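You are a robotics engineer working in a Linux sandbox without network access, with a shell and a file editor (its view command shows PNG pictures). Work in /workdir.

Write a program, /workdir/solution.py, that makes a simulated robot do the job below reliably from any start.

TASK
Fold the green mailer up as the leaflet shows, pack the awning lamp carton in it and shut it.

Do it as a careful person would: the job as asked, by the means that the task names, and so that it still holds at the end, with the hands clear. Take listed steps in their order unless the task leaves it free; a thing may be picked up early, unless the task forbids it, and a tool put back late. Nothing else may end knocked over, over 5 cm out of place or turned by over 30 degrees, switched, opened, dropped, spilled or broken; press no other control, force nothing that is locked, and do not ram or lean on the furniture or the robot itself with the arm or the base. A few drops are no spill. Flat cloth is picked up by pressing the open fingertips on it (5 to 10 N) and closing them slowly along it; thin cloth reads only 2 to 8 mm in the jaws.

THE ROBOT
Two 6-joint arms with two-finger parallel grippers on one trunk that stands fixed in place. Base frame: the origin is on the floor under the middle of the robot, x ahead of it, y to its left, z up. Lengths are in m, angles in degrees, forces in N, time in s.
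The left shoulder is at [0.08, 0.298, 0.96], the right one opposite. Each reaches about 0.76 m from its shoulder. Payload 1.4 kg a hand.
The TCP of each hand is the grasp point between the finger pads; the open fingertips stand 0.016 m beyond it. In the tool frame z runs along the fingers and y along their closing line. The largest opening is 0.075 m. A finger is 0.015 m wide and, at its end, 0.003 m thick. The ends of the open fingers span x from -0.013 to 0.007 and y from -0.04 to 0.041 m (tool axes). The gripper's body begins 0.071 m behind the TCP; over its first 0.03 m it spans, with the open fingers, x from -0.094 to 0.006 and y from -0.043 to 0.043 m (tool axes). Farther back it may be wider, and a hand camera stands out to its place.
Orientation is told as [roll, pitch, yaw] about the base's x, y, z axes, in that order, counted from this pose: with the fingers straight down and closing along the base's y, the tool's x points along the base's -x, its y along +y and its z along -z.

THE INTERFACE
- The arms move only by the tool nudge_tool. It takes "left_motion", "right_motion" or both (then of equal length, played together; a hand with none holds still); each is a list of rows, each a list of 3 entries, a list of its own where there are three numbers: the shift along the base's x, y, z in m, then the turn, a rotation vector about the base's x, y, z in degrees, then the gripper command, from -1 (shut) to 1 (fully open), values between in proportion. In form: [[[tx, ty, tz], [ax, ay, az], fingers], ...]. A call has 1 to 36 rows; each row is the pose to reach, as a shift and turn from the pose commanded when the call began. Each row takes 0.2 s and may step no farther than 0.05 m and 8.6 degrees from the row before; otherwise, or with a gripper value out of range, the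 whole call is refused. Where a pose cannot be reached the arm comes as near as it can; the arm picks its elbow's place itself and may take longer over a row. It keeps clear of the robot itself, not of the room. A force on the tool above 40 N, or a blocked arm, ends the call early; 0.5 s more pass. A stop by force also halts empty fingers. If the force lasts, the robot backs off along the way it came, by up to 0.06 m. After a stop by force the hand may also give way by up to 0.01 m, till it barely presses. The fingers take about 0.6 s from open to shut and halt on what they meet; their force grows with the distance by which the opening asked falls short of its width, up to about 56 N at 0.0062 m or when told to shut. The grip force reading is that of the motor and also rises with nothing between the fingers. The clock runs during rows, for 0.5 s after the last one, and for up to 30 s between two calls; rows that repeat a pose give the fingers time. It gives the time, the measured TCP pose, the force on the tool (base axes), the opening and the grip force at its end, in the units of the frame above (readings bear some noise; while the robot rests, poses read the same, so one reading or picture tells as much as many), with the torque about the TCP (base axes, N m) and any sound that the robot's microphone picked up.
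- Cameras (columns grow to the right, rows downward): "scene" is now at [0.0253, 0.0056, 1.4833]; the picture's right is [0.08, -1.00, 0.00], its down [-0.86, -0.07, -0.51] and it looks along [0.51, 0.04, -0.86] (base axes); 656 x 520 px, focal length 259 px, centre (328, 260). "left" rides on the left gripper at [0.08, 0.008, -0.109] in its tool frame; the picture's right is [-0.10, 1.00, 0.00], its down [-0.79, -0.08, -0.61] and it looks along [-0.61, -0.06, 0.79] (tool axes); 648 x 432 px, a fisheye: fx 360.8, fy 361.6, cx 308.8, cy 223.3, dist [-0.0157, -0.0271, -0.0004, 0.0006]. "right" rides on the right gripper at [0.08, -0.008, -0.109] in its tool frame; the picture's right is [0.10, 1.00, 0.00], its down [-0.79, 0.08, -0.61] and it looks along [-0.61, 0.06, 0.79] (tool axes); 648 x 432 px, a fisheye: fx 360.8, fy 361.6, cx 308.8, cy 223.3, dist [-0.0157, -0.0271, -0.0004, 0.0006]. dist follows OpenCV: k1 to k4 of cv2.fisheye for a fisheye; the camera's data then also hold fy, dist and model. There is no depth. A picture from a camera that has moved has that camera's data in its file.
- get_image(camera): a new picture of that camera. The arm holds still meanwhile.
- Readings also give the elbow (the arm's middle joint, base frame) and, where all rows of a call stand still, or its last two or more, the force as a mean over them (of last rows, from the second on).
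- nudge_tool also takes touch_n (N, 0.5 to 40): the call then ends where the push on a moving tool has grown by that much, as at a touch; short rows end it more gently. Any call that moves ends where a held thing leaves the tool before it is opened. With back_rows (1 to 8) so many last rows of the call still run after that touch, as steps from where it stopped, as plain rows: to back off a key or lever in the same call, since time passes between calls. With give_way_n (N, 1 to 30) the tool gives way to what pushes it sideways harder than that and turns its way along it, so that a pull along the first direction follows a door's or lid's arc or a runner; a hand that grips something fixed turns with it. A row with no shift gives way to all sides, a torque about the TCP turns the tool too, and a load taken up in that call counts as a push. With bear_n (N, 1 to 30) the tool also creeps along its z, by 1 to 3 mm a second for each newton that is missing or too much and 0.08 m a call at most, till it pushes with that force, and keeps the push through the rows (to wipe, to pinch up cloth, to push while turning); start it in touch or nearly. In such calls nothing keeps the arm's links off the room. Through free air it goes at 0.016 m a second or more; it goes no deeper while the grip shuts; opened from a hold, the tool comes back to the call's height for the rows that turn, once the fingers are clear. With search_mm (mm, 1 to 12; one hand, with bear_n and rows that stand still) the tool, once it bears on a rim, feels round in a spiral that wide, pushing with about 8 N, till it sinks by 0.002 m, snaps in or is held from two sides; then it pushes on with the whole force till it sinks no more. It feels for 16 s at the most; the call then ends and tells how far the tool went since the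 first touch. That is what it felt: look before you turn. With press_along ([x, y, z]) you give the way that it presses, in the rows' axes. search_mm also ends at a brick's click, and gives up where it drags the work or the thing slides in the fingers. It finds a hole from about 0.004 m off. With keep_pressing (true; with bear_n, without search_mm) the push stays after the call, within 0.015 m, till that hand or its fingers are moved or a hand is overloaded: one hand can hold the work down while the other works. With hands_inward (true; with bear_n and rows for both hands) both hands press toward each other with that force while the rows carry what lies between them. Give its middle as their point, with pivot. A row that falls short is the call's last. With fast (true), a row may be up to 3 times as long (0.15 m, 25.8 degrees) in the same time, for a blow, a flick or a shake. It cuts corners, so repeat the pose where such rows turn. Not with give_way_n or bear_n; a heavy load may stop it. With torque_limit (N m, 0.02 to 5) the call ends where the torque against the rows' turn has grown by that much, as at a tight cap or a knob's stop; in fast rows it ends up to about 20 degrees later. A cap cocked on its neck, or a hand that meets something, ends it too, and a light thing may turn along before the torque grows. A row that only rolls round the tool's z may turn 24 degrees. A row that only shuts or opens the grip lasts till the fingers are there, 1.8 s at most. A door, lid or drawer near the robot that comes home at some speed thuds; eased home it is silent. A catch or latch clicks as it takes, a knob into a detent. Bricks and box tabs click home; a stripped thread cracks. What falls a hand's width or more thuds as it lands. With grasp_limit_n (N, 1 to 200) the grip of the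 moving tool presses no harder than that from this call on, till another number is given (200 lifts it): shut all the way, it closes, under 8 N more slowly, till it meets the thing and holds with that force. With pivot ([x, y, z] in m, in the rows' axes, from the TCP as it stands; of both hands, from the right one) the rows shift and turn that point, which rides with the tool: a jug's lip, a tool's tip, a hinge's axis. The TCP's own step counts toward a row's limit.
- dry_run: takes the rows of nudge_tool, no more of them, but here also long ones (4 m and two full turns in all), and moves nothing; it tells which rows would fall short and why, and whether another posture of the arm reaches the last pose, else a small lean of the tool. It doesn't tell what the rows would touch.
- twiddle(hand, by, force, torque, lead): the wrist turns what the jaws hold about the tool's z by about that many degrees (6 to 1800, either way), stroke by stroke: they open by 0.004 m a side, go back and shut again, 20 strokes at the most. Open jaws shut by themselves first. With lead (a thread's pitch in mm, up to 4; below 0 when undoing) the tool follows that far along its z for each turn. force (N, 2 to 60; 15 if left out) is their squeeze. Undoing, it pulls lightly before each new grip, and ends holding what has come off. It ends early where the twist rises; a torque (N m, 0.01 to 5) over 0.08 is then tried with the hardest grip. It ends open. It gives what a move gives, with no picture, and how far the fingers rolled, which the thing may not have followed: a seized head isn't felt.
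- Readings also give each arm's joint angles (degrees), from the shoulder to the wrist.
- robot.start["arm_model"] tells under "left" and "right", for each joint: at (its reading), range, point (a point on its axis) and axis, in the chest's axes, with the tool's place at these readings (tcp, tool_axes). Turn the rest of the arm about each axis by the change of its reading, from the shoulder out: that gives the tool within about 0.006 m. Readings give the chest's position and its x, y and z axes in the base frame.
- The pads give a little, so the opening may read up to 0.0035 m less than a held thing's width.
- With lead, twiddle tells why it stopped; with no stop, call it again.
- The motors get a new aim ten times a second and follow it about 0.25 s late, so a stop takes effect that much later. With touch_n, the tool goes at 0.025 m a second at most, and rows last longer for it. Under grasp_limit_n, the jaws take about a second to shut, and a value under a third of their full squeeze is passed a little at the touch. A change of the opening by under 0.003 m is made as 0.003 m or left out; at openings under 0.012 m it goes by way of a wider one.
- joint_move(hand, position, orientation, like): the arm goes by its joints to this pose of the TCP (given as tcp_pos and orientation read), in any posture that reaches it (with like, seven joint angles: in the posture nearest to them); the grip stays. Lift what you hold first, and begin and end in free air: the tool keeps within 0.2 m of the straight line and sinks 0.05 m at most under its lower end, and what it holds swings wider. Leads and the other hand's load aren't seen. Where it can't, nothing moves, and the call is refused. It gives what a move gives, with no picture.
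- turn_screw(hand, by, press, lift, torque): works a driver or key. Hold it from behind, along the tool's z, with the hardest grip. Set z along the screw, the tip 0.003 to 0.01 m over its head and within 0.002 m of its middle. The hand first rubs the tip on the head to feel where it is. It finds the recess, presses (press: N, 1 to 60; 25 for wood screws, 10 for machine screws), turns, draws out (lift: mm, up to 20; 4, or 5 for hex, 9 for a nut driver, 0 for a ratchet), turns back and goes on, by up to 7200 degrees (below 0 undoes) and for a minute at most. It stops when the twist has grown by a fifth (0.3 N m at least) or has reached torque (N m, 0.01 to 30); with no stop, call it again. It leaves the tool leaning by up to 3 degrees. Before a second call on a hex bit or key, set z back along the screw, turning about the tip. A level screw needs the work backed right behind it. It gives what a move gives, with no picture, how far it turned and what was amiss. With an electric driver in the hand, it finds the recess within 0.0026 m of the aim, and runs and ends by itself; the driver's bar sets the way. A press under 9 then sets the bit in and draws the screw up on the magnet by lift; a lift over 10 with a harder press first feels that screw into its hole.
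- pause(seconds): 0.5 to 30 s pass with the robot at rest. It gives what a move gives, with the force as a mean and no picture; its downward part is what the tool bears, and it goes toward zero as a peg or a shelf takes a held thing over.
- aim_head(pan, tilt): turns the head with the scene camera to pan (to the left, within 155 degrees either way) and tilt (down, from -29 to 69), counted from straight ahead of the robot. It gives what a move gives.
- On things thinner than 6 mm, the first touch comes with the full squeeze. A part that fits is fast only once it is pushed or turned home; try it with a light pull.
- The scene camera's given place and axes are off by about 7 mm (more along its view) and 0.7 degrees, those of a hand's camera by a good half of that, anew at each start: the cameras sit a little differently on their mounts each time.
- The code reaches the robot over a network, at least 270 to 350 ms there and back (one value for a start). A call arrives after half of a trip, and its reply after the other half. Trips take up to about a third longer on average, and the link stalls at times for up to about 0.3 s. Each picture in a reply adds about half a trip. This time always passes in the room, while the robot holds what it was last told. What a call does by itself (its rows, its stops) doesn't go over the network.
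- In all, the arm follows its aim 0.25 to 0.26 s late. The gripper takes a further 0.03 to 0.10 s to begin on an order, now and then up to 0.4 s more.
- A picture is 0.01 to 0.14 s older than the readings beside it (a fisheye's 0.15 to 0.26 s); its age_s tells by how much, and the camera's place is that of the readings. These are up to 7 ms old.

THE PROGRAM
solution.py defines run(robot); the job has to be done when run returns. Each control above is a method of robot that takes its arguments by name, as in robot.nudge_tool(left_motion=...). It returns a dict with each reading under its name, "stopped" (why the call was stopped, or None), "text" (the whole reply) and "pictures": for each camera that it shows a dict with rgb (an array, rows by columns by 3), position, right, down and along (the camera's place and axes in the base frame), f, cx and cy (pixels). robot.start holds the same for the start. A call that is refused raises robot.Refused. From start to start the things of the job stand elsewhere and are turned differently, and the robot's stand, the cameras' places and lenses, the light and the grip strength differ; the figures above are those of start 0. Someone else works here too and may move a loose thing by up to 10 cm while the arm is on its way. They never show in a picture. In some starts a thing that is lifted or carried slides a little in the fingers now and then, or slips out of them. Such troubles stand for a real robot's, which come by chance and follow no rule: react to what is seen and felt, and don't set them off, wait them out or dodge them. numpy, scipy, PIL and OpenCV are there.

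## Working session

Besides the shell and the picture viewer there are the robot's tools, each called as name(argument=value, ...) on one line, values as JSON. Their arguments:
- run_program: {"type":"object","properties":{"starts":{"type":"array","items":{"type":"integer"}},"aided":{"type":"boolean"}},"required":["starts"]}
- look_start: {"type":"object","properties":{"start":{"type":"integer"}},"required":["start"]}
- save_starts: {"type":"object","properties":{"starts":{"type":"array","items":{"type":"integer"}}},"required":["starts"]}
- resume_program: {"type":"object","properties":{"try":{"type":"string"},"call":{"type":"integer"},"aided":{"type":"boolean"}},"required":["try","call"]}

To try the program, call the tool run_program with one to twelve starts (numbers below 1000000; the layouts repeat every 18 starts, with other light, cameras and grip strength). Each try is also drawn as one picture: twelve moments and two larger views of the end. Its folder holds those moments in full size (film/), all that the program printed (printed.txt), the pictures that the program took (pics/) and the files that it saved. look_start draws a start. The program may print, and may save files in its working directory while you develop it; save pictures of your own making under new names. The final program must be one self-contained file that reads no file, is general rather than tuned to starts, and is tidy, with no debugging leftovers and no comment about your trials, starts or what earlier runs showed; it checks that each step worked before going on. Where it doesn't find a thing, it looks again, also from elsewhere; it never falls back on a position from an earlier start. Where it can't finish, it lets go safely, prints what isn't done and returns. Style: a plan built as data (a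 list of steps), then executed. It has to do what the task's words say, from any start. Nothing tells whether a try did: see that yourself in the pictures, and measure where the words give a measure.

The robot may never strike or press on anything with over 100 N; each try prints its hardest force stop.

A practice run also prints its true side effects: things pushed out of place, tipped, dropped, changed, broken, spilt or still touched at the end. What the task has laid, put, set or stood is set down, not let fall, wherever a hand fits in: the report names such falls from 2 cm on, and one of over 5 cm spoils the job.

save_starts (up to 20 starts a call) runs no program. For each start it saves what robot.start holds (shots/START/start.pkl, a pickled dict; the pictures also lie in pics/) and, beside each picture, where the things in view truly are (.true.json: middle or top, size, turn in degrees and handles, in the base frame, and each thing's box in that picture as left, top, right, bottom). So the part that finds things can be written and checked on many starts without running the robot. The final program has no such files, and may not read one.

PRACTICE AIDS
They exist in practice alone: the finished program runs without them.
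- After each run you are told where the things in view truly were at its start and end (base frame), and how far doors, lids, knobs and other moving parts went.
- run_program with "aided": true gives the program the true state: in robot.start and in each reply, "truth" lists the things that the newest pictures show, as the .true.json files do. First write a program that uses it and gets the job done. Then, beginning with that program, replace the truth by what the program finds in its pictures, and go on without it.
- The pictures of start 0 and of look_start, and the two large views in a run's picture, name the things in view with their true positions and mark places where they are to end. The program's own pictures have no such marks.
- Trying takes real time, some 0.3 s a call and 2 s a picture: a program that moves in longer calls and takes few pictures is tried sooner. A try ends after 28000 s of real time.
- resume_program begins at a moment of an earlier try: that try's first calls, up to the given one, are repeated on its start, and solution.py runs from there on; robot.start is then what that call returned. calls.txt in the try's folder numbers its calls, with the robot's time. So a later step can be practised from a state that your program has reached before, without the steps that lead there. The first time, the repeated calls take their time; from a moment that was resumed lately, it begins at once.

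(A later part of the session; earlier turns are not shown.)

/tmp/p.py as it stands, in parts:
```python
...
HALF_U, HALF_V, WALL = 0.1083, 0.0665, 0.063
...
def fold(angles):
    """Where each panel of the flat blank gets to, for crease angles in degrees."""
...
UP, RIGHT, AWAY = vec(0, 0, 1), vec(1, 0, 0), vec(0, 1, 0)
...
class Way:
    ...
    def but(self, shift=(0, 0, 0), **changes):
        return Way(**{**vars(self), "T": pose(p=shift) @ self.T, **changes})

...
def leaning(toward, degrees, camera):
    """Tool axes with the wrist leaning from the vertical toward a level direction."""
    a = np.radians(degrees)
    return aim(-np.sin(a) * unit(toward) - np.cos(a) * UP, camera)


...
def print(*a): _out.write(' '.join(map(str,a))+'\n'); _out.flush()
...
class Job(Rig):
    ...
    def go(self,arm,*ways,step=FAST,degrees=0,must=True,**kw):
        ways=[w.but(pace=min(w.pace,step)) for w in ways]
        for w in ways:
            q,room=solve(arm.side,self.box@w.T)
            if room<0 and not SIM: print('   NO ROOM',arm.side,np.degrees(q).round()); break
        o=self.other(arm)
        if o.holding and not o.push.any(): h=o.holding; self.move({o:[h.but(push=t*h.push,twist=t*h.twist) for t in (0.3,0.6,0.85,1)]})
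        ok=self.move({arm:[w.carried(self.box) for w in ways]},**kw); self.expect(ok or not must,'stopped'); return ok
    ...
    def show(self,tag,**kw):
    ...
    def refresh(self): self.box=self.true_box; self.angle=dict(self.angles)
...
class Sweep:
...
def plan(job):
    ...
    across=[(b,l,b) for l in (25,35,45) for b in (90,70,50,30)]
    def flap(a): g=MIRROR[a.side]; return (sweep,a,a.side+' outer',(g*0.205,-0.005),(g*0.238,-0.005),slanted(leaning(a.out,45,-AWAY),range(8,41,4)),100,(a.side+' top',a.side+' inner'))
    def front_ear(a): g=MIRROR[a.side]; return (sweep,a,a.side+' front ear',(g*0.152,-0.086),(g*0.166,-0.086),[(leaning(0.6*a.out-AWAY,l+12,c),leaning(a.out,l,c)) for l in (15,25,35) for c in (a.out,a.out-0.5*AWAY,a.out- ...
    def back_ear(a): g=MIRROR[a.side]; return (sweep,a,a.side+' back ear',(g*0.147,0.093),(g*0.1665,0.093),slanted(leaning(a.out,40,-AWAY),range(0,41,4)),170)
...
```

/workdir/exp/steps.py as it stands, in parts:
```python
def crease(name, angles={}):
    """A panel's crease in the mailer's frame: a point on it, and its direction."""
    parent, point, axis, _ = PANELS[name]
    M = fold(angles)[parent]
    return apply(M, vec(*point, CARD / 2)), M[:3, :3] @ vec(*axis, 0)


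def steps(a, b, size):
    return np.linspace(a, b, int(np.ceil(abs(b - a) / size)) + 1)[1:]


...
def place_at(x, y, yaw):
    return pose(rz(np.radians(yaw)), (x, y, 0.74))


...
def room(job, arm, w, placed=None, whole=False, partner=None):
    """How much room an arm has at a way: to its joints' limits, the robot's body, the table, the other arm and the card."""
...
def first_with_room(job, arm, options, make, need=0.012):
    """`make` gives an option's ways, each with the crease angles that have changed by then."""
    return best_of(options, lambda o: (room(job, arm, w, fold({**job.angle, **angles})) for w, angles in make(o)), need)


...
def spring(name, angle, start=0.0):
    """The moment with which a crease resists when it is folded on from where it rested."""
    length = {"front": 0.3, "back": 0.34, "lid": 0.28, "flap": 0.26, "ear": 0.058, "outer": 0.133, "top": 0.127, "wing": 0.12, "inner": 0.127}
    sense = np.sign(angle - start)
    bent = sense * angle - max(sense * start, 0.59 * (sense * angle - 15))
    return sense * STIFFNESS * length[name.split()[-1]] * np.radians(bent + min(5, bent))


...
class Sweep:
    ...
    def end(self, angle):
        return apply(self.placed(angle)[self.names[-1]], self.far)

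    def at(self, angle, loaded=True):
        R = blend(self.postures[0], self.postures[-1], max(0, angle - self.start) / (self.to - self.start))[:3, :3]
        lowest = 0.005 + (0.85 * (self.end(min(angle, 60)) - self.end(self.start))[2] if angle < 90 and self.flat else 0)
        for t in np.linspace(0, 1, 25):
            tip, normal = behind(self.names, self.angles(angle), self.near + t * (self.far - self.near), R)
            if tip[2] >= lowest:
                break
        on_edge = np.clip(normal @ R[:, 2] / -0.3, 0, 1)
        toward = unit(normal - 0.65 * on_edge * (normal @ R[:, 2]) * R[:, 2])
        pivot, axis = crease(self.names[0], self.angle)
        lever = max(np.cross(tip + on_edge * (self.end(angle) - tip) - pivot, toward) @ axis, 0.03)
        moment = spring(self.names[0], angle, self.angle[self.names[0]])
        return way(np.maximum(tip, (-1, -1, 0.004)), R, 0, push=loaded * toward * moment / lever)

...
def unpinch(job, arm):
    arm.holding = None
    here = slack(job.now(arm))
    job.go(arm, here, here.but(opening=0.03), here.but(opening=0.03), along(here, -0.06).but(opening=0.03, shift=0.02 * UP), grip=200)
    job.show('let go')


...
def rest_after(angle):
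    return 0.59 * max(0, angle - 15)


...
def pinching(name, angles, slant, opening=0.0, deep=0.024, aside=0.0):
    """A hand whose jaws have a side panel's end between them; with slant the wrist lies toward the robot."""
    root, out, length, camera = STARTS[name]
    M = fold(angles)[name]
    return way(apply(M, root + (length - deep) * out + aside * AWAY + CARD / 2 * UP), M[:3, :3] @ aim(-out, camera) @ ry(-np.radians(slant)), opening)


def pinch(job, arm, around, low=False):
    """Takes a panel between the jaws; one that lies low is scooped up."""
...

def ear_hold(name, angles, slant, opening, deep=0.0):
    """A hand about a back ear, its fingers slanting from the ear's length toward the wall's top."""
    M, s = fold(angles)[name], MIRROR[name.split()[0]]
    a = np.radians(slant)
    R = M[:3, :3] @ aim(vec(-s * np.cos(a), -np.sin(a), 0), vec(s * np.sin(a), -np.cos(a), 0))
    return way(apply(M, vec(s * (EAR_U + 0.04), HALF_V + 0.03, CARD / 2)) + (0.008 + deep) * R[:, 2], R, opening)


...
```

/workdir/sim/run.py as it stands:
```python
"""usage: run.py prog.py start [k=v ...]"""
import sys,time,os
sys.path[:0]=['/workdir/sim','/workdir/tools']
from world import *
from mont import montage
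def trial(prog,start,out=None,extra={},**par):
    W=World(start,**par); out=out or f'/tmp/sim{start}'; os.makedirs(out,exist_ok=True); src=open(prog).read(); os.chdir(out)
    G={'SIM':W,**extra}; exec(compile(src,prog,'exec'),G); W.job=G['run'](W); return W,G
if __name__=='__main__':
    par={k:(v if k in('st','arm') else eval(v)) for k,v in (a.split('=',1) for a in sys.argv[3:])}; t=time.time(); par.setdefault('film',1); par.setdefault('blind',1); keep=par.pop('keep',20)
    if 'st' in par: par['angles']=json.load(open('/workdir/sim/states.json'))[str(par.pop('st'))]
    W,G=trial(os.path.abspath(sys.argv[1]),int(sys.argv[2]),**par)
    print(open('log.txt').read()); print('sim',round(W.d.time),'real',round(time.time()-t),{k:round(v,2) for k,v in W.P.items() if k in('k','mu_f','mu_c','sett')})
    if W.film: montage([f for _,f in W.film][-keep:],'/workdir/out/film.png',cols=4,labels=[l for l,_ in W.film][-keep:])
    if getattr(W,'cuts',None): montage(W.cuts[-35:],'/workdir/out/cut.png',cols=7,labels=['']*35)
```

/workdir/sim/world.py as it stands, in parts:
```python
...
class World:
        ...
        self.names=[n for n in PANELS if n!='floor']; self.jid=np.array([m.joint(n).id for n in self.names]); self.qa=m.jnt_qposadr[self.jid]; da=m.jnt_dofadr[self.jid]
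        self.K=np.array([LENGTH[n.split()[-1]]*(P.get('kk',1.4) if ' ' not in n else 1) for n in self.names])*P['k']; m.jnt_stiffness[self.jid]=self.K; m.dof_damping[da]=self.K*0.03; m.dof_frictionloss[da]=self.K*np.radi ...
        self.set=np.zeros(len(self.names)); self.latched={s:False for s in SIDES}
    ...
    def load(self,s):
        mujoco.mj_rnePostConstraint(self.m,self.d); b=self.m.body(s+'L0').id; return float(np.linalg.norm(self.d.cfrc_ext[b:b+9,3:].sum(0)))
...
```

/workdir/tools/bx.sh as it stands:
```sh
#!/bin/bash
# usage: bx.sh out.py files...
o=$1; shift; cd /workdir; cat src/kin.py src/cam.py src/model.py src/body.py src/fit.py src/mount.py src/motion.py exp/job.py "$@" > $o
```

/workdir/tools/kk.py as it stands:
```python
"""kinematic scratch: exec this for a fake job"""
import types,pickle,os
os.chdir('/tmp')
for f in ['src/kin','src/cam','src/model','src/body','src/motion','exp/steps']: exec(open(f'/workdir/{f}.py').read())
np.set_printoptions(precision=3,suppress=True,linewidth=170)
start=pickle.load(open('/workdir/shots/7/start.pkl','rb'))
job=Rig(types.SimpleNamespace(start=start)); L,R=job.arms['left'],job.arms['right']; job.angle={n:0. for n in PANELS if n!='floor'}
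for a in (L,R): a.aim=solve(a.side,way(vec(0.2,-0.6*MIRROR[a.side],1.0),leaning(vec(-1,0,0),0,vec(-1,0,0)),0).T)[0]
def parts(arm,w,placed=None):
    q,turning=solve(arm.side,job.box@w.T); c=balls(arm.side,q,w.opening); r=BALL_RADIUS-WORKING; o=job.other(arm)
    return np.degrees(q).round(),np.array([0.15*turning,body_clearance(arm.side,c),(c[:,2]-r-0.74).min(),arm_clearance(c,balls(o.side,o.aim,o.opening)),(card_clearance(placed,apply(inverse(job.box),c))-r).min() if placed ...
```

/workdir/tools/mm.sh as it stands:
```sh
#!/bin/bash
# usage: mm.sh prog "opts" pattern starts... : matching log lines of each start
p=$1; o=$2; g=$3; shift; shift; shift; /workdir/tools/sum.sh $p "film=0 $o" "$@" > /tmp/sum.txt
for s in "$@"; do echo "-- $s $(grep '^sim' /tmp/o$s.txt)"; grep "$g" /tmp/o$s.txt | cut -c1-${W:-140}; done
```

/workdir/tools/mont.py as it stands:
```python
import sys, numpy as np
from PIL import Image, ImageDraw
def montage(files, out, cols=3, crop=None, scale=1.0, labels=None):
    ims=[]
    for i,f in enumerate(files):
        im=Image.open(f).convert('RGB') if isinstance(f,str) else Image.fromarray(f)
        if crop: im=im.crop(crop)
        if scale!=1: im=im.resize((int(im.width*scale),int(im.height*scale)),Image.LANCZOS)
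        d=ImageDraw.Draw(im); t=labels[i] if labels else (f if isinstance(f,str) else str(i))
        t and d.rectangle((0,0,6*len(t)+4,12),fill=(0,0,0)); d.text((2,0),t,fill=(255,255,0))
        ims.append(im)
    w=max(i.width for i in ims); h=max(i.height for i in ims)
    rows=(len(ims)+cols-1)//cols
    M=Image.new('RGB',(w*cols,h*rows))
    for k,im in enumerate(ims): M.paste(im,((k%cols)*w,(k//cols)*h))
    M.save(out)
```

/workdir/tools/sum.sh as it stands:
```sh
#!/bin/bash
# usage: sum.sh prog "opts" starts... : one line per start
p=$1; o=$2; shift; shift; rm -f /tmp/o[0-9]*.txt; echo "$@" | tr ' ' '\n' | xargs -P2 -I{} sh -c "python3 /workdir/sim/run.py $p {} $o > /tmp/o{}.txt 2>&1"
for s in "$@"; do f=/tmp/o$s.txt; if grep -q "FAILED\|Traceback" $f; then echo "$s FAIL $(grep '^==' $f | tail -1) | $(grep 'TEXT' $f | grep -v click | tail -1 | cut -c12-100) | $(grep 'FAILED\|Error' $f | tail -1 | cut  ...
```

```bash
cd /workdir; python3 - <<'E'
p='exp/m6.py'; s=open(p).read()
s=s.replace("[(leaning(0.6*a.out-AWAY,l+12,c),leaning(a.out,l,c)) for l in (15,25,35) for c in (a.out,a.out-0.5*AWAY,a.out-AWAY)]","[(leaning(k*a.out-AWAY,l+12,c),leaning(a.out,l,c)) for l in (15,25) for k in (0.6,1.2,2.5) for c in (a.out-0.5*AWAY,a.out)]")
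open(p,'w').write(s)
E
tools/bx.sh /tmp/p.py exp/steps.py exp/m6.py; time tools/sum.sh /tmp/p.py "film=0 err=0.001 st=f place=[.41,.17,-90] range=[18,33]" 5 7 8 9 10 11; grep -v look /tmp/o5.txt | cut -c1-170 | head -120
```

```text
5 ok clicks=2  sim 226 r
7 FAIL == 23 sweep left left front ear | left hand out of reach, approached as far as the arm can: rows 1 (left: the arm would mee | [49] FAILED stopped 134s @413,170,-89 l[-162,-86,75]w0 r[43,-14,6]w0 
8 ok clicks=2  sim 228 r
9 FAIL == 19 sweep right right front ear | right hand out of reach, approached as far as the arm can: rows 1 (the arm would meet the | [32] FAILED stopped 90s @414,169,-89 l[24,22,6]w0 r[79,-34,24]w0 back=40
10 FAIL == 27 roll right  | stopped in row 3 (right): 43 N, lag 0.035 L back ear|L1:53 L back ear|L4:53 R4|table:30 f | [69] FAILED stopped 188s @407,176,-92 l[-106,30,24]w2 r[270,-28,36]w75 LO=29 RO=8
11 FAIL == 18 raise_front right  | ight hand out of reach, approached as far as the arm can: rows 1 (right: the arm would me | [8] FAILED stopped 13s @404,199,-92 r[32,-128,70]w0 back=36 LBE=90 LI=20 RBE=91 RI=17
== 18 raise_front right 
   option 49 of 90 0.012
[12] rocked 20s @413,170,-90 tilt(16, 18) l[-50,155,48]w0 r[-1,-147,49]w0 back=37 lid=10 flap=7 LBE=90 LI=20 RBE=91 RI=16
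[13] under 24s @414,170,-90 tilt(17, 19) l[-50,155,47]w0 r[1,-121,3]w0 
[18] holds 35s @416,168,-89 l[-7,21,6]w0 r[-3,-123,3]w0 front=19 lid=-1 flap=2
   box error [ 1.7 -2.3]
[19] started 37s @416,168,-89 l[-7,21,6]w0 r[-4,-102,38]w0 front=53
[20] stage 39s @416,168,-89 l[-7,21,6]w0 r[-4,-67,51]w0 front=95
      to 101 short 6.3 model 5.5 gain 1.0 missing 1.4 dq [-3. -1.  0. -3.  3. -3.] [-2.5, 11.4, -0.2]
[21] stage 41s @416,169,-89 l[-7,21,6]w0 r[-4,-40,40]w0 front=133
      to 136 short 3.8 model 6.9 gain 1.21 missing 1.0 dq [-3.  3.  1. -0.  3. -2.] [-6.7, 4.3, 10.6]
[21] swept 41s @416,169,-89 l[-7,21,6]w0 r[-4,-40,40]w0 
[23] left 75s @416,170,-89 l[-8,16,6]w0 r[16,-110,137]w0 front=80 back=40
== 19 sweep right right front ear
   option 6 of 12 0.016
[27] started 82s @415,170,-89 l[-8,16,6]w0 r[152,-66,21]w0 RFE=14
[28] stage 84s @415,170,-89 l[-8,16,6]w0 r[140,-37,26]w0 front=85 RFE=58
      to 63 short 0.2 model 0.9 gain 1.0 missing 0.0 dq [-0.  1. -1.  0. -1. -1.] [-9.9, -7.3, 1.2]
[29] stage 86s @415,171,-89 l[-8,16,6]w0 r[113,-23,29]w0 RFE=96
      to 98 short -0.8 model 1.2 gain 1.0 missing -0.1 dq [-0.  1. -1.  0. -1.  1.] [-10.4, -9.3, 1.0]
[30] stage 88s @415,171,-89 l[-8,16,6]w0 r[79,-32,27]w0 front=79 RFE=131
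      to 133 short -0.5 model 1.5 gain 0.98 missing -0.1 dq [ 1.  1. -1.  0. -2.  1.] [-9.2, -12.6, 1.0]
[31] stage 90s @414,171,-89 l[-8,16,6]w0 r[65,-49,23]w0 RFE=157
      to 168 short 2.1 model 1.8 gain 0.97 missing 0.3 dq [ 1.  1. -1.  1. -3.  2.] [-8.3, -12.8, 1.3]
[31] swept 90s @414,171,-89 l[-8,16,6]w0 r[65,-49,23]w0 
[32] left 93s @414,171,-89 l[-8,16,6]w0 r[145,-34,123]w0 front=75 RFE=81
== 20 sweep right right outer
[35] started 102s @414,171,-89 l[-8,16,6]w0 r[220,-3,42]w0 RO=10 RT=7 RI=22
[36] stage 104s @414,171,-89 l[-8,16,6]w0 r[150,-3,96]w0 RO=46 RT=22 RI=32
      to 65 short -2.6 model 0.9 gain 1.0 missing -0.5 dq [ 1.  1. -1.  0.  1.  1.] [-9.8, -6.4, 1.5]
[37] stage 106s @413,171,-90 l[-8,16,6]w0 r[90,-4,99]w0 RFE=85 RO=76 RT=30
      to 100 short -0.3 model 1.3 gain 0.93 missing -0.1 dq [ 1.  1. -1.  0.  1.  1.] [-9.5, -8.1, 1.5]
[37] swept 106s @413,171,-90 l[-8,16,6]w0 r[90,-4,99]w0 
[38] left 109s @413,171,-90 l[-8,16,6]w0 r[222,-7,160]w0 RO=36 RT=12 RI=18
== 21 stand_by left 
== 22 hold right 
   option 2 of 12 0.018
[45] holds 124s @413,171,-90 l[-242,-39,149]w75 r[49,-5,6]w0 
== 23 sweep left left front ear
   option 9 of 12 0.007
[49] started 134s @413,171,-90 l[-152,-64,23]w0 r[49,-5,6]w0 back=38 LFE=15
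[50] stage 137s @413,171,-90 l[-138,-41,28]w0 r[49,-5,6]w0 front=82 LFE=55
      to 63 short 1.5 model 0.9 gain 1.0 missing 0.4 dq [-1.  1. -1.  0. -0. -1.] [-10.0, 0.3, 1.3]
[51] stage 139s @413,171,-90 l[-114,-32,30]w0 r[49,-5,6]w0 LFE=97
      to 98 short 1.4 model 1.2 gain 1.05 missing 0.4 dq [-1.  1. -1.  0.  0. -1.] [-10.2, 2.7, 1.2]
[52] stage 140s @413,171,-90 l[-82,-36,31]w0 r[49,-5,6]w0 front=78 LFE=136
      to 133 short -1.8 model 1.5 gain 1.11 missing -0.3 dq [-1.  1. -1.  2.  0. -1.] [-8.9, 3.3, 1.9]
[53] stage 142s @413,171,-90 l[-64,-60,24]w0 r[49,-5,6]w0 front=74 LFE=169
      to 168 short -0.4 model 1.8 gain 1.05 missing -0.0 dq [-1.  1.  2.  3.  0. -1.] [3.7, 3.7, 4.7]
[53] swept 142s @413,171,-90 l[-64,-60,24]w0 r[49,-5,6]w0 
[54] left 146s @413,171,-90 l[-145,-38,126]w0 r[49,-5,6]w0 LFE=93
== 24 sweep left left outer
[57] started 156s @413,171,-90 l[-221,-5,41]w0 r[49,-5,6]w0 LO=8 LT=6 LI=25
[58] stage 158s @413,170,-90 l[-151,-4,93]w0 r[49,-5,6]w0 LO=38 LT=29 LI=39 RO=33
      to 65 short -1.0 model 0.9 gain 1.0 missing -0.2 dq [-1. -1.  1. -1.  1. -1.] [9.7, 10.1, 0.2]
[59] stage 160s @412,170,-89 l[-91,-5,99]w0 r[49,-5,6]w0 back=40 LO=63 LT=40 LI=43
      to 100 short -0.7 model 1.3 gain 0.97 missing -0.3 dq [-1. -1.  1. -1.  1. -1.] [9.5, 8.6, 0.5]
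[59] swept 160s @412,170,-89 l[-91,-5,99]w0 r[49,-5,6]w0 
[60] left 163s @411,168,-90 l[-223,-9,157]w0 r[49,-5,6]w0 LO=28 LT=17 LI=22
== 25 let_go right 
== 26 raise_back left 
   stroke (90, 88, 48)
   travel spare 0.0 [np.float64(0.008), np.float64(0.001)]
[65] pinched 173s @411,167,-90 l[-105,62,42]w2 r[44,-2,128]w0 
[66] stands 178s @404,165,-90 l[-106,31,22]w2 r[43,5,128]w0 back=91 flap=-2
== 27 roll right 
   option 4 of 8 0.014
   travel spare 0.0 [np.float64(0.002), np.float64(0.032)]
[69] over 189s @404,166,-89 l[-106,31,22]w2 r[85,-12,62]w58 front=77 lid=1 LO=25 RFE=94 RO=90 RT=44 RI=41 RW=-3
[70] half 191s @404,166,-89 l[-106,31,22]w2 r[90,-11,38]w43 LFE=90 LI=20 RFE=89 RO=87 RT=52 RI=81
   TEXT 71 click
[71] squeezed 194s @404,167,-89 l[-106,32,22]w2 r[105,-9,24]w9 front=84 RO=90 RT=90 RI=90
[72] hard 196s @405,168,-89 l[-106,32,22]w2 r[105,-8,24]w8 lid=-2
== 28 unpinch left 
[73] let go 198s @406,171,-88 tilt(1, 1) l[-103,-2,88]w30 r[105,-9,25]w8 back=84
== 29 roll left 
   option 3 of 8 0.014
   travel spare -0.011 [np.float64(0.033), np.float64(0.032)]
[76] over 208s @410,172,-89 tilt(1, 0) l[-85,-8,63]w58 r[105,-8,25]w8 LFE=94 LBE=94 LO=91 LT=42 LI=42
[77] half 210s @411,170,-90 l[-91,-10,40]w43 r[105,-8,24]w8 LFE=90 LBE=90 LO=87 LT=71 LI=60
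   TEXT 78 click
[78] squeezed 214s @412,170,-89 l[-105,-11,21]w9 r[105,-8,24]w8 LO=90 LT=90 LI=90
[79] hard 215s @413,170,-89 tilt(1, 0) l[-105,-11,21]w8 r[105,-8,25]w8 
[80] let go 217s @413,170,-89 tilt(1, 1) l[-100,-39,94]w30 r[105,-8,25]w8 
== 30 park left 
== 31 unpinch right 
[82] let go 222s @412,170,-89 r[101,-41,93]w30 
== 32 park right 

sim 226 real 28 {'k': 1.2, 'mu_f': 0.59, 'mu_c': 0.46, 'sett': 0.59}
real	0m55.973s
user	1m41.070s
sys	0m0.509s
```

```bash
cd /workdir; for s in 7 9 10 11; do echo "--- $s"; grep -v look /tmp/o$s.txt | tail -9 | cut -c1-250; done
```

```text
--- 7
== 22 hold right 
   option 2 of 12 0.017
[45] holds 126s @413,170,-89 l[-241,-36,153]w75 r[43,-14,6]w0 
== 23 sweep left left front ear
   option 7 of 12 -0.001
   TEXT 49 left hand out of reach, approached as far as the arm can: rows 1 (left: the arm would meet the robot's body)
[49] FAILED stopped 134s @413,170,-89 l[-162,-86,75]w0 r[43,-14,6]w0 

sim 134 real 11 {'k': 1.11, 'mu_f': 0.61, 'mu_c': 0.48, 'sett': 0.58}
--- 9
[30] stage 88s @414,169,-89 l[24,22,6]w0 r[86,-29,25]w0 front=81 RFE=131
      to 133 short -1.4 model 1.5 gain 1.09 missing -0.2 dq [ 1.  1. -1.  1. -2.  1.] [-8.0, -12.3, 1.4]
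   TEXT 31 right hand out of reach, approached as far as the arm can: rows 2 (the arm would meet the other arm)
[31] cut short 89s @414,169,-89 l[24,22,6]w0 r[80,-34,24]w0 front=79 RFE=137
[31] swept 89s @414,169,-89 l[24,22,6]w0 r[80,-34,24]w0 
   TEXT 32 right hand out of reach, approached as far as the arm can: rows 1 (the arm would meet the other arm)
[32] FAILED stopped 90s @414,169,-89 l[24,22,6]w0 r[79,-34,24]w0 back=40

sim 90 real 7 {'k': 1.24, 'mu_f': 0.52, 'mu_c': 0.47, 'sett': 0.6}
--- 10
[65] pinched 174s @408,175,-91 l[-104,63,44]w2 r[44,-12,126]w0 
[66] stands 179s @407,180,-93 l[-105,31,25]w2 r[49,-9,126]w0 front=76 back=92 RFE=80
== 27 roll right 
   option 3 of 8 -0.018
   travel spare 0.0 [np.float64(0.013), np.float64(-0.012)]
   TEXT 69 stopped in row 3 (right): 43 N, lag 0.035 L back ear|L1:53 L back ear|L4:53 R4|table:30 floor|table:18 L back ear|L2:4 W[-21.2 -26.4  41.9  -3.2   0.1  -1.1]
[69] FAILED stopped 188s @407,176,-92 l[-106,30,24]w2 r[270,-28,36]w75 LO=29 RO=8

sim 188 real 18 {'k': 1.28, 'mu_f': 0.51, 'mu_c': 0.49, 'sett': 0.58}
--- 11
== 18 raise_front right 
   option 14 of 90 0.012
   TEXT 8 right hand out of reach, approached as far as the arm can: rows 1 (right: the arm would meet the robot's body)
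[8] FAILED stopped 13s @404,199,-92 r[32,-128,70]w0 back=36 LBE=90 LI=20 RBE=91 RI=17

sim 13 real 2 {'k': 0.86, 'mu_f': 0.55, 'mu_c': 0.47, 'sett': 0.58}
```

```bash
cd /workdir; grep -v look /tmp/o10.txt | sed -n '/== 20/,/== 21/p' | cut -c1-200;  grep -v look /tmp/o10.txt | sed -n '/== 24/,/== 26/p' | cut -c1-200
```

```text
== 20 sweep right right outer
[35] started 102s @412,172,-91 l[25,15,6]w0 r[216,-13,40]w0 RO=6 RT=10 RI=26
[36] stage 104s @412,172,-91 l[25,15,6]w0 r[144,-13,94]w0 back=44 RO=30 RT=43 RI=41
      to 65 short -4.8 model 0.9 gain 1.0 missing -1.0 dq [-0.  2. -5.  5.  0. -0.] [-8.7, -7.3, 1.2]
[37] stage 106s @412,172,-91 l[25,15,6]w0 r[80,-15,99]w0 RO=1 RT=21 RI=18
      to 100 short -8.4 model 1.3 gain 0.87 missing -3.5 dq [-1.  2. -4.  5.  1. -0.] [-8.3, -7.6, 1.0]
[37] swept 106s @412,172,-91 l[25,15,6]w0 r[80,-15,99]w0 
[38] left 109s @412,172,-91 l[25,15,6]w0 r[215,-18,158]w0 back=41
== 21 stand_by left 
== 24 sweep left left outer
[57] started 157s @411,172,-91 l[-223,-3,42]w0 r[42,-16,6]w0 LO=8 LT=6 LI=25
[58] stage 160s @411,172,-91 l[-153,-3,93]w0 r[42,-16,6]w0 LO=40 LT=26 LI=38
      to 65 short -1.2 model 1.0 gain 1.0 missing -0.3 dq [-1. -1.  1. -1.  1. -1.] [9.7, 10.6, 0.6]
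[59] stage 161s @410,172,-90 l[-94,-3,99]w0 r[42,-16,6]w0 LO=69 LT=32
      to 100 short -0.8 model 1.3 gain 0.96 missing -0.3 dq [-1. -1.  1. -1.  1. -1.] [9.6, 9.0, 0.9]
[59] swept 161s @410,172,-90 l[-94,-3,99]w0 r[42,-16,6]w0 
[60] left 164s @410,172,-90 l[-224,-6,160]w0 r[42,-16,6]w0 LO=32 LT=13 LI=22
== 25 let_go right 
== 26 raise_back left 
```

```bash
cd /workdir; ls runs/031*/ | head -20; grep -h "def flap" runs/031*/*.py exp/m5.py 2>/dev/null | cut -c1-260; grep -v "look\|option" runs/031*/log.txt | sed -n '/outer/,+8p' | head -24 | cut -c1-170
```

```text
calls.txt
film
film.png
log.pkl
log.txt
pics
printed.txt
solution.py
    def flap(a): g=MIRROR[a.side]; return (sweep,a,a.side+' outer',(g*0.158,-0.005),(g*0.238,-0.005),slanted(leaning(a.out,45,-AWAY),range(8,41,4)),92,(a.side+' top',a.side+' inner'))
    def flap(a): g=MIRROR[a.side]; return (sweep,a,a.side+' outer',(g*0.158,-0.005),(g*0.238,-0.005),slanted(leaning(a.out,45,-AWAY),range(8,41,4)),92,(a.side+' top',a.side+' inner'))
== 20 sweep right right outer
[160] started 368s @430,164,-88 l[24,-4,1]w0 r[230,-12,32]w0 RO=3 RT=6 RI=21
[161] stage 371s @430,164,-88 l[24,-4,1]w0 r[173,-8,84]w0 RO=39 RT=10 RI=27
      to 57 short 7.3 model 0.8 gain 1.0 missing 1.4 dq [ 1. -2. -2.  1. -0.  1.] [-1.1, -1.8, -2.8]
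[162] stage 374s @430,164,-88 l[24,-4,1]w0 r[100,-6,69]w0 RBE=101 RO=97 RT=2 RI=14
      to 92 short -9.5 model 2.4 gain 1.17 missing -3.0 dq [ 1.  2.  1. -1.  1.  0.] [0.0, -2.4, 3.4]
[163] swept 374s @430,164,-88 l[24,-4,1]w0 r[100,-6,69]w0 
[165] left 378s @430,164,-88 l[24,-4,1]w0 r[230,-9,148]w0 RBE=93 RO=47
== 21 stand_by left 
== 24 sweep left left outer
[189] started 429s @430,164,-88 l[-223,-10,36]w0 r[50,-11,1]w0 LO=7 LT=6 LI=24
[190] stage 432s @430,164,-88 l[-173,-6,82]w0 r[50,-11,1]w0 LO=39 LT=10 LI=29
      to 57 short 8.6 model 0.8 gain 1.0 missing 2.0 dq [-1. -2.  1. -0.  3. -2.] [4.6, 6.3, -1.1]
[191] stage 433s @430,164,-88 l[-172,-6,82]w0 r[50,-11,1]w0 
      to 57 short 7.8 model 0.8 gain 1.24 missing 1.8 dq [-1. -2.  1.  0.  3. -1.] [4.0, 6.3, -1.2]
[192] stage 436s @430,164,-88 l[-100,-9,59]w0 r[50,-11,1]w0 LBE=107 LO=102 LT=1 LI=16
      to 92 short -9.7 model 2.4 gain 1.47 missing -3.4 dq [-1.  1.  1. -1. -0. -1.] [-0.7, 3.0, 1.9]
[193] swept 436s @430,164,-88 l[-100,-9,59]w0 r[50,-11,1]w0 
```

```bash
cd /workdir; sed -i 's/(g\*0.205,-0.005),(g\*0.238,-0.005),slanted(leaning(a.out,45,-AWAY),range(8,41,4)),100,/(g*0.162,-0.005),(g*0.238,-0.005),slanted(leaning(a.out,45,-AWAY),range(8,41,4)),88,/' exp/m6.py
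tools/bx.sh /tmp/p.py exp/steps.py exp/m6.py; tools/sum.sh /tmp/p.py "film=0 err=0.001 st=f place=[.42,.17,-90] range=[18,33]" 5 7 8 9 10 12; for s in 5 7 8 10; do grep -A8 "outer" /tmp/o$s.txt | grep "swept\|left " | cut -c1-130; done
```

```text
5 ok clicks=2  sim 225 r
7 ok clicks=2  sim 227 r
8 ok clicks=1  sim 228 r
9 FAIL == 19 sweep right right front ear | right hand out of reach, approached as far as the arm can: rows 1 (the arm would meet the | [32] FAILED stopped 90s @424,170,-89 l[24,21,6]w0 r[80,-34,24]w0 
10 FAIL == 27 roll right  | stopped in row 2 (right): 39 N, lag 0.038 L back ear|L1:49 L back ear|L4:38 R4|table:28 f | [69] FAILED stopped 186s @420,167,-92 l[-105,31,25]w2 r[281,-15,36]w75 front=77 RO=5
12 FAIL == 18 raise_front right  | right hand out of reach, approached as far as the arm can: rows 4 (the arm would meet the | [19] FAILED stopped 37s @422,170,-91 l[24,8,6]w0 r[32,-128,14]w0 front=19
[37] swept 106s @424,171,-90 l[-8,16,6]w0 r[109,-4,97]w0 
[38] left 109s @424,171,-90 l[-8,16,6]w0 r[233,-7,151]w0 RO=28 RT=14 RI=18
== 21 stand_by left 
== 24 sweep left left outer
[59] swept 159s @423,170,-90 l[-111,-5,95]w0 r[49,-5,6]w0 
[60] left 162s @422,169,-90 l[-237,-6,147]w0 r[49,-5,6]w0 LO=25 LT=15 LI=22
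[37] swept 109s @423,169,-89 l[23,20,6]w0 r[106,-13,98]w0 
[38] left 112s @423,169,-89 l[23,20,6]w0 r[227,-20,150]w0 RO=31 RT=12 RI=18
== 21 stand_by left 
== 24 sweep left left outer
[59] swept 162s @423,170,-89 l[-109,-7,92]w0 r[43,-14,6]w0 
[60] left 165s @423,170,-89 l[-231,-9,150]w0 r[43,-14,6]w0 LO=24 LT=18 LI=22
[37] swept 110s @422,170,-89 l[22,19,6]w0 r[110,-7,96]w0 
[38] left 112s @422,170,-89 l[22,19,6]w0 r[232,-12,149]w0 RO=27 RT=16 RI=18
== 21 stand_by left 
== 24 sweep left left outer
[59] swept 162s @421,169,-89 l[-111,-5,98]w0 r[51,-6,6]w0 
[60] left 165s @420,167,-89 l[-237,-9,151]w0 r[51,-6,6]w0 LO=24 LT=16 LI=22
[37] swept 107s @419,173,-91 l[25,19,6]w0 r[106,-6,100]w0 
[38] left 110s @419,173,-91 l[25,19,6]w0 r[233,-9,150]w0 
== 21 stand_by left 
== 24 sweep left left outer
[59] swept 161s @418,173,-91 l[-113,-3,94]w0 r[49,-6,6]w0 
[60] left 164s @418,172,-91 l[-236,-7,152]w0 r[49,-7,6]w0 LO=23 LT=17 LI=22
```

```bash
cd /workdir; python3 - <<'E'
p='exp/steps.py'; s=open(p).read()
s=s.replace("lowest = 0.005 + (0.85 * (self.end(min(angle, 60)) - self.end(self.start))[2] if angle < 90 and self.flat else 0)",
"lowest = 0.005 + self.flat * np.interp(angle, (42, 75, 90), (0.85, 0.45, 0)) * (self.end(angle) - self.end(self.start))[2]")
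open(p,'w').write(s)
E
tools/bx.sh /tmp/p.py exp/steps.py exp/m6.py; W=150 tools/mm.sh /tmp/p.py "err=0.001 st=p place=[.42,.17,-90] range=[0,0]" "xx" 5 >/dev/null; tools/sum.sh /tmp/p.py "film=0 err=0.001 st=f place=[.42,.17,-90] range=[18,25]" 5 7 8 10; for s in 5 7 8 10; do grep -A9 "outer" /tmp/o$s.txt | grep "stage\|left " | cut -c1-130; done
```

```text
5 ok clicks=0  sim 163 r
7 ok clicks=0  sim 166 r
8 ok clicks=0  sim 166 r
10 ok clicks=0  sim 165 r
[36] stage 104s @424,171,-90 l[-8,16,6]w0 r[163,-2,79]w0 RO=32 RT=32 RI=36
[37] stage 106s @424,171,-90 l[-8,16,6]w0 r[106,-2,72]w0 RFE=97 RBE=111 RO=56 RT=63 RI=48
[38] left 109s @424,171,-90 l[-8,16,6]w0 r[233,-7,151]w0 RFE=86 RBE=93 RO=25 RT=30 RI=22
== 21 stand_by left 
== 24 sweep left left outer
[58] stage 158s @423,171,-90 l[-165,-4,77]w0 r[49,-5,6]w0 LO=28 LT=32 LI=40 RO=22
[59] stage 160s @422,170,-90 l[-111,-4,67]w0 r[49,-5,6]w0 front=78 LFE=111 LBE=110 LO=49 LT=67 LI=52
[60] left 163s @421,169,-90 l[-237,-4,147]w0 r[49,-5,6]w0 LFE=93 LBE=92 LO=20 LT=33 LI=24
[36] stage 107s @423,169,-89 l[23,20,6]w0 r[158,-12,80]w0 RO=31 RT=36 RI=38
[37] stage 109s @423,169,-89 l[23,20,6]w0 r[101,-12,72]w0 RFE=98 RBE=114 RO=58 RT=62 RI=49
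[38] left 112s @423,169,-89 l[23,20,6]w0 r[227,-21,150]w0 RFE=86 RBE=93 RO=26 RT=30 RI=23
== 21 stand_by left 
== 24 sweep left left outer
[58] stage 160s @423,170,-89 l[-164,-5,77]w0 r[43,-14,6]w0 LO=28 LT=32 LI=40
[59] stage 162s @422,169,-89 l[-110,-6,66]w0 r[43,-14,6]w0 front=80 LFE=114 LBE=111 LO=49 LT=68 LI=52
[60] left 166s @422,169,-89 l[-232,-9,150]w0 r[43,-14,6]w0 LFE=92 LBE=92 LO=20 LT=34 LI=25
[36] stage 108s @423,170,-89 l[22,19,6]w0 r[162,-6,77]w0 RO=28 RT=36 RI=38
[37] stage 110s @422,170,-89 l[22,19,6]w0 r[108,-6,67]w0 front=81 RFE=113 RBE=111 RO=49 RT=67 RI=53
[38] left 113s @422,170,-89 l[22,19,6]w0 r[232,-12,149]w0 RFE=94 RBE=93 RO=21 RT=33 RI=25
== 21 stand_by left 
== 24 sweep left left outer
[58] stage 160s @422,169,-89 l[-164,-4,78]w0 r[51,-6,6]w0 LO=24 LT=35 LI=42
[59] stage 162s @421,168,-89 l[-112,-4,65]w0 r[51,-6,6]w0 front=80 LFE=109 LBE=103 LO=41 LT=68 LI=55
[60] left 166s @420,167,-89 l[-237,-7,151]w0 r[51,-6,6]w0 LFE=96 LBE=92 LO=15 LT=34 LI=27
[36] stage 105s @419,173,-91 l[25,18,6]w0 r[164,-4,80]w0 RO=22 RT=40 RI=39
[37] stage 107s @419,173,-91 l[25,18,6]w0 r[106,-4,65]w0 back=42 RO=29 RT=69 RI=60
[38] left 110s @419,173,-91 l[25,18,6]w0 r[233,-10,150]w0 RO=2 RT=34 RI=29
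== 21 stand_by left 
== 24 sweep left left outer
[58] stage 159s @418,173,-91 l[-168,-2,78]w0 r[48,-7,6]w0 LO=29 LT=27 LI=38
[59] stage 161s @418,172,-91 l[-115,-2,66]w0 r[48,-7,6]w0 LFE=105 LBE=106 LO=45 LT=67 LI=52
[60] left 164s @416,171,-91 l[-237,-5,152]w0 r[48,-7,6]w0 LFE=91 LBE=92 LO=18 LT=32 LI=24
```

```bash
cd /workdir; python3 - <<'E'
p='exp/steps.py'; s=open(p).read()
s=s.replace("lowest = 0.005 + self.flat * np.interp(angle, (42, 75, 90), (0.85, 0.45, 0)) * (self.end(angle) - self.end(self.start))[2]",
"lowest = 0.005 + self.flat * np.interp(angle, (82, 91), (0.85, 0)) * (self.end(min(angle, 60)) - self.end(self.start))[2]")
open(p,'w').write(s)
E
sed -i 's/(g\*0.162,-0.005),(g\*0.238,-0.005),slanted(leaning(a.out,45,-AWAY),range(8,41,4)),88,/(g*0.158,-0.005),(g*0.238,-0.005),slanted(leaning(a.out,45,-AWAY),range(8,41,4)),92,/' exp/m6.py; sed -i "s/P.get('band',2.5)/P.get('band',5)/" sim/world.py
tools/bx.sh /tmp/p.py exp/steps.py exp/m6.py;  tools/sum.sh /tmp/p.py "film=0 err=0.001 st=f place=[.42,.17,-90] range=[18,33]" 5 7 8 10; for s in 5 7 8 10; do grep -A9 "outer" /tmp/o$s.txt | grep "stage\|left " | cut -c1-130; done
```

```text
5 FAIL == 29 roll left  | right hand out of reach, approached as far as the arm can: rows 4 (the arm would meet the | [78] FAILED roll 213s @422,174,-93 l[-87,-6,53]w41 r[105,-13,26]w9 
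7 ok clicks=2  sim 229 r
8 ok clicks=2  sim 228 r
10 FAIL == 27 roll right  | stopped in row 3 (right): 43 N, lag 0.042 L back ear|L1:52 L back ear|L4:51 R4|table:31 f | [69] FAILED stopped 189s @422,163,-91 l[-106,30,24]w2 r[277,-16,36]w75 LFE=88 RO=8
[36] stage 103s @424,170,-90 l[23,20,6]w0 r[155,-12,83]w0 RO=49 RT=15 RI=28
[37] stage 106s @424,170,-90 l[23,20,6]w0 r[86,-12,75]w0 RFE=88 RBE=114 RO=84 RT=52 RI=38
[38] left 109s @424,170,-90 l[23,20,6]w0 r[214,-19,148]w0 RFE=82 RBE=96 RO=44 RT=26 RI=21
== 21 stand_by left 
== 24 sweep left left outer
[58] stage 158s @424,170,-90 l[-167,-5,90]w0 r[42,-13,6]w0 LO=39 LT=16 LI=34 RO=42
[59] stage 160s @423,170,-89 l[-96,-7,74]w0 r[42,-13,6]w0 back=45 LBE=116 LO=62 LT=58 LI=49
[60] left 163s @423,170,-89 l[-231,-8,152]w0 r[42,-13,6]w0 back=41 LBE=95 LO=31 LT=30 LI=25
== 26 raise_back left 
[38] stage 109s @422,169,-89 l[23,22,6]w0 r[160,-12,93]w0 RO=46 RT=15 RI=28
[39] stage 111s @422,169,-89 l[23,22,6]w0 r[88,-12,77]w0 RFE=85 RBE=108 RO=72 RT=56 RI=44
[40] left 114s @422,169,-89 l[23,22,6]w0 r[222,-21,155]w0 back=35 RFE=83 RBE=96 RO=37 RT=28 RI=22
== 21 stand_by left 
== 24 sweep left left outer
[60] stage 162s @422,169,-89 l[-166,-4,91]w0 r[41,-14,6]w0 LO=36 LT=19 LI=35
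[61] stage 164s @422,169,-89 l[-95,-8,73]w0 r[41,-14,6]w0 back=46 LBE=118 LO=60 LT=59 LI=49
[62] left 168s @422,169,-89 l[-228,-9,154]w0 r[41,-14,6]w0 back=41 LBE=95 LO=30 LT=31 LI=25
== 26 raise_back left 
[36] stage 106s @423,170,-89 l[22,19,6]w0 r[166,-6,91]w0 RO=38 RT=20 RI=31
[37] stage 109s @423,170,-89 l[22,19,6]w0 r[96,-7,72]w0 RFE=101 RBE=112 RO=60 RT=62 RI=49
[38] left 112s @423,170,-89 l[22,19,6]w0 r[228,-13,152]w0 RFE=91 RBE=96 RO=30 RT=33 RI=25
== 21 stand_by left 
== 24 sweep left left outer
[58] stage 160s @423,169,-89 l[-167,-5,93]w0 r[51,-6,6]w0 LO=37 LT=18 LI=35
[59] stage 162s @421,168,-89 l[-102,-6,68]w0 r[51,-6,6]w0 LFE=110 LBE=111 LO=50 LT=65 LI=53 RO=27
[60] left 166s @420,167,-89 l[-234,-7,155]w0 r[51,-6,6]w0 back=40 LFE=100 LBE=95 LO=24 LT=35 LI=28
== 26 raise_back left 
[36] stage 105s @419,173,-91 l[25,19,6]w0 r[169,-5,89]w0 back=43 RO=27 RT=29 RI=37
[37] stage 108s @418,172,-91 l[25,19,6]w0 r[98,-6,60]w0 RO=0 RT=20 RI=20
[38] left 111s @418,172,-91 l[25,19,6]w0 r[230,-9,154]w0 
== 21 stand_by left 
== 24 sweep left left outer
[58] stage 160s @418,173,-91 l[-169,-3,90]w0 r[49,-7,6]w0 LO=33 LT=22 LI=36
[59] stage 163s @418,172,-91 l[-105,-3,70]w0 r[49,-7,6]w0 back=41 LFE=102 LBE=107 LO=47 LT=64 LI=53
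[60] left 166s @417,171,-91 l[-233,-6,155]w0 r[49,-7,6]w0 LFE=93 LBE=95 LO=22 LT=34 LI=28
```

```bash
cd /workdir; python3 sim/run.py /tmp/p.py 10 film=0 err=0.001 st=f "place=[.42,.17,-90]" "range=[18,21]" contacts=1 | grep -v look | sed -n '/== 20/,$p' | cut -c1-220
```

```text
== 20 sweep right right outer
[35] started 103s @419,172,-91 l[25,19,6]w0 r[223,-4,42]w0 RO=6 RT=9 RI=24
       floor|L4:15.5 floor|table:11.9 L outer|table:2.7 R outer|table:1.7 R inner|R4:0.7
[36] stage 105s @419,173,-91 l[25,19,6]w0 r[169,-5,89]w0 back=43 RO=27 RT=29 RI=37
       floor|L4:18.7 floor|table:17.0 L outer|table:2.0 R inner|R4:1.3
      to 57 short 3.9 model 0.8 gain 1.0 missing 0.7 dq [ 1. -1. -1.  0.  0.  1.] [-3.8, -4.3, -4.3]
[37] stage 108s @418,172,-91 l[25,19,6]w0 r[98,-6,60]w0 RO=0 RT=20 RI=20
       floor|L4:16.4 floor|table:10.4 R outer|table:3.8 L outer|table:3.2
      to 92 short -8.8 model 2.4 gain 1.09 missing -2.8 dq [ 0.  1. -1. -1.  1.  1.] [-7.3, -6.7, 3.2]
[37] swept 108s @418,172,-91 l[25,19,6]w0 r[98,-6,60]w0 
       floor|L4:16.4 floor|table:10.4 R outer|table:3.8 L outer|table:3.2
[38] left 111s @418,172,-91 l[25,19,6]w0 r[230,-9,154]w0 
       floor|L4:15.5 floor|table:9.8 R outer|table:3.7 L outer|table:2.9

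sim 111 real 13 {'k': 1.28, 'mu_f': 0.51, 'mu_c': 0.49, 'sett': 0.58}
```

```bash
cd /workdir; grep -v look /tmp/o5.txt | sed -n '/== 26/,$p' | cut -c1-200
```

```text
== 26 raise_back left 
   option 1 of 21 0.007
   stroke (90, 88, 44)
   travel spare 0.0 [np.float64(0.003), np.float64(0.016)]
[65] pinched 173s @423,169,-89 tilt(1, 1) l[-102,62,41]w2 r[40,-13,127]w0 back=38
[66] stands 178s @414,171,-91 l[-105,32,23]w2 r[42,-2,127]w0 back=88 LFE=93 LBE=91 LO=26 LT=27 LI=22 RFE=78 RBE=91 RT=24
== 27 roll right 
   option 4 of 8 0.014
   travel spare 0.0 [np.float64(-0.003), np.float64(0.039)]
[69] over 188s @413,170,-91 l[-105,32,21]w2 r[85,-18,59]w58 lid=-4 RFE=95 RO=90 RT=48 RI=40
[70] half 191s @413,172,-92 l[-104,32,21]w2 r[89,-17,39]w44 RI=80
   TEXT 71 click
[71] squeezed 194s @413,173,-91 l[-104,33,22]w2 r[105,-14,26]w9 front=84 LFE=96 RFE=90 RBE=148 RT=90 RI=90
[72] hard 195s @413,173,-91 l[-104,33,22]w2 r[106,-14,26]w8 
== 28 unpinch left 
[73] let go 197s @416,178,-90 l[-98,-6,86]w30 r[105,-13,26]w8 back=34 RBE=111
== 29 roll left 
   option 2 of 8 0.013
   travel spare -0.015 [np.float64(0.03), np.float64(0.017)]
[76] over 207s @421,174,-91 l[-89,-7,62]w58 r[106,-13,26]w8 back=37 flap=-4 LBE=113 LO=86 LT=47 LI=41
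[77] half 210s @423,175,-92 l[-86,-6,54]w44 r[106,-13,26]w9 back=32 lid=3 flap=-1 LFE=111 LBE=133 LO=93 LT=56 LI=53
[78] squeezed 213s @422,174,-93 l[-87,-6,53]w41 r[105,-13,26]w9 LBE=137 LT=48 LI=65
[78] FAILED roll 213s @422,174,-93 l[-87,-6,53]w41 r[105,-13,26]w9 

sim 213 real 39 {'k': 1.2, 'mu_f': 0.59, 'mu_c': 0.46, 'sett': 0.59}
```

```bash
cd /workdir; python3 - <<'E'
p='exp/steps.py'; s=open(p).read()
s=s.replace('''def ear_hold(''','''def raise_side(job, arm, to=88):
    """Pinches the end of a side and turns it up about the floor's crease."""
    job.refresh()
    outer, inner, start = arm.side + " outer", arm.side + " inner", dict(job.angle)

    def angles(t, option):
        return {**start, outer: start[outer] + t * (to - start[outer]), inner: option[0] + min(1, 2 * t) * (15 - option[0])}

    def at(t, option, loaded=True):
        R = fold(angles(t, option))[outer][:3, :3]
        moment = spring(outer, angles(t, option)[outer], start[outer]) if t else 0
        return pinching(inner, angles(t, option), option[1]).but(push=loaded * R @ (0.7 * moment / WALL * UP + min(1, 4 * t) * arm.out))

    option = first_with_room(job, arm, [(a, g) for g in range(0, 41, 5) for a in (45, 52, 60)], lambda o: [
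        *[(at(0, o).but(opening=0.056, shift=h * UP), {}) for h in (0, 0.04)], *[(at(t, o), angles(t, o)) for t in (1, 0.5)]])
    pinch(job, arm, at(0, option, False), True)
    job.go(arm, *[at(t, option) for t in steps(0, 1, 0.08)], at(1, option), step=0.02)
    job.show('raised')
    job.go(arm, *[at(t, option, False) for t in steps(1, rest_after(to) / to, 0.15)], step=0.02)
    unpinch(job, arm)


def ear_hold(''')
s=s.replace("np.interp(angle, (82, 91), (0.85, 0)) *","(angle < 90) * 0.85 *")
open(p,'w').write(s)
p='exp/m6.py'; s=open(p).read()
import re
s=re.sub(r"    def flap\(a\).*\n","    def flap(a): return (raise_side,a)\n",s)
open(p,'w').write(s)
E
tools/bx.sh /tmp/p.py exp/steps.py exp/m6.py;  tools/sum.sh /tmp/p.py "film=0 err=0.001 st=f place=[.42,.17,-90] range=[18,33]" 5 7 8 10; for s in 5 7 8 10; do grep -A9 "raise_side" /tmp/o$s.txt | grep "option\|raised\|let go" | cut -c1-130; done
```

```text
5 FAIL == 20 raise_side right  | right hand out of reach, approached as far as the arm can: rows 4 (the arm would meet the | [36] FAILED pinch 103s @424,170,-90 l[23,20,6]w0 r[194,-6,25]w0 
7 FAIL == 20 raise_side right  | right hand out of reach, approached as far as the arm can: rows 4 (the arm would meet the | [38] FAILED pinch 108s @422,169,-89 l[23,22,6]w0 r[195,-5,29]w0 
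8 FAIL == 20 raise_side right  |  | [36] FAILED pinch 106s @423,170,-89 l[22,19,6]w0 r[202,0,26]w0 
10 FAIL == 20 raise_side right  |  | [36] FAILED pinch 104s @419,172,-91 l[25,19,6]w0 r[202,3,28]w0 
   option 24 of 27 -0.03
   option 24 of 27 -0.022
   option 24 of 27 -0.02
   option 24 of 27 -0.011
```

```bash
cd /workdir; cat > /tmp/k1.py <<'E'
SIM=None
exec(open('/workdir/tools/kk.py').read())
import json
job.angle.update(json.load(open('/workdir/sim/states.json'))['p'])
job.angle.update({'right outer':0,'right top':0,'right inner':16,'left outer':0,'left top':0,'left inner':16})
job.box=place_at(.42,.17,-90)
for a in (R,L):
 for g in (0,20,40):
  for o,i in ((0,45),(44,15),(88,15),(88,0)):
    an={**job.angle,a.side+' outer':o,a.side+' inner':i}; w=pinching(a.side+' inner',an,g,0.056*(o==0))
    print(a.side,g,o,i,*parts(a,w,fold(an)),round(room(job,a,w,fold(an)),3))
E
python3 /tmp/k1.py;  grep -v look /tmp/o8.txt | tail -6 | cut -c1-200
```

```text
right 0 0 45 [ 19.  48.   8. -74. -42.  26.] [0.12  0.152 0.03  0.596 0.041] 0.03
right 0 44 15 [ 26.  43.  -5. -53. -28.  30.] [0.133 0.167 0.114 0.547 0.023] 0.023
right 0 88 15 [ 45.  76. -76.   9.   9.  46.] [-0.12   0.14   0.133  0.386  0.022] -0.12
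right 0 88 0 [ 41.  74. -76.   1.  -2.  41.] [-0.058  0.176  0.149  0.419  0.016] -0.058
right 20 0 45 [  22.   38.   34. -112.  -29.   41.] [0.135 0.111 0.036 0.587 0.046] 0.036
right 20 44 15 [ 30.  29.  21. -84. -14.  40.] [0.167 0.117 0.121 0.527 0.03 ] 0.03
right 20 88 15 [ 50.  74. -76.  -2.  23.  47.] [-0.05   0.125  0.154  0.337  0.024] -0.05
right 20 88 0 [ 46.  49. -28. -36.  13.  45.] [0.088 0.133 0.162 0.381 0.03 ] 0.029
right 40 0 45 [  28.   38.   50. -144.  -10.   51.] [0.089 0.086 0.028 0.57  0.045] 0.028
right 40 44 15 [  37.   23.   39. -111.    4.   46.] [0.119 0.086 0.101 0.505 0.025] 0.025
right 40 88 15 [ 56.  50. -25. -41.  39.  45.] [0.096 0.089 0.132 0.316 0.025] -0.011
right 40 88 0 [ 52.  37.  -2. -64.  29.  45.] [0.154 0.09  0.134 0.358 0.025] 0.025
left 0 0 45 [ 27.  64. -23. -16.  39.  35.] [0.037 0.155 0.03  0.816 0.041] 0.03
left 0 44 15 [ 19.  46. -10. -25.  29.  22.] [0.059 0.167 0.114 0.751 0.023] 0.023
left 0 88 15 [-10.  35.  -4. -29. -13. -10.] [0.072 0.176 0.149 0.627 0.023] 0.023
left 0 88 0 [ -2.  33.  -1. -32.   2.  -2.] [0.078 0.17  0.153 0.655 0.023] 0.023
left 20 0 45 [ 31.  47.   8. -51.  48.  25.] [0.104 0.111 0.036 0.793 0.046] 0.036
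left 20 44 15 [ 23.  28.  19. -56.  35.  14.] [0.138 0.117 0.121 0.726 0.03 ] 0.03
left 20 88 15 [-12.  17.  23. -58. -16.  -7.] [0.147 0.132 0.157 0.622 0.03 ] 0.03
left 20 88 0 [ -2.  15.  25. -60.   1.  -3.] [0.152 0.129 0.162 0.645 0.03 ] 0.03
left 40 0 45 [ 35.  37.  35. -94.  54.   6.] [0.088 0.086 0.028 0.772 0.045] 0.028
left 40 44 15 [ 26.  17.  44. -93.  39.   3.] [0.108 0.086 0.101 0.705 0.025] 0.025
left 40 88 15 [-13.   4.  47. -90. -18.  -2.] [0.099 0.089 0.132 0.613 0.025] 0.025
left 40 88 0 [ -3.   2.  49. -91.  -0.  -3.] [0.094 0.09  0.134 0.645 0.025] 0.025
== 20 raise_side right 
   option 24 of 27 -0.02
[36] pinched 106s @423,170,-89 l[22,19,6]w0 r[202,0,26]w0 front=76 RT=-6 RI=10
[36] FAILED pinch 106s @423,170,-89 l[22,19,6]w0 r[202,0,26]w0 

sim 106 real 14 {'k': 0.96, 'mu_f': 0.62, 'mu_c': 0.45, 'sett': 0.6}
```

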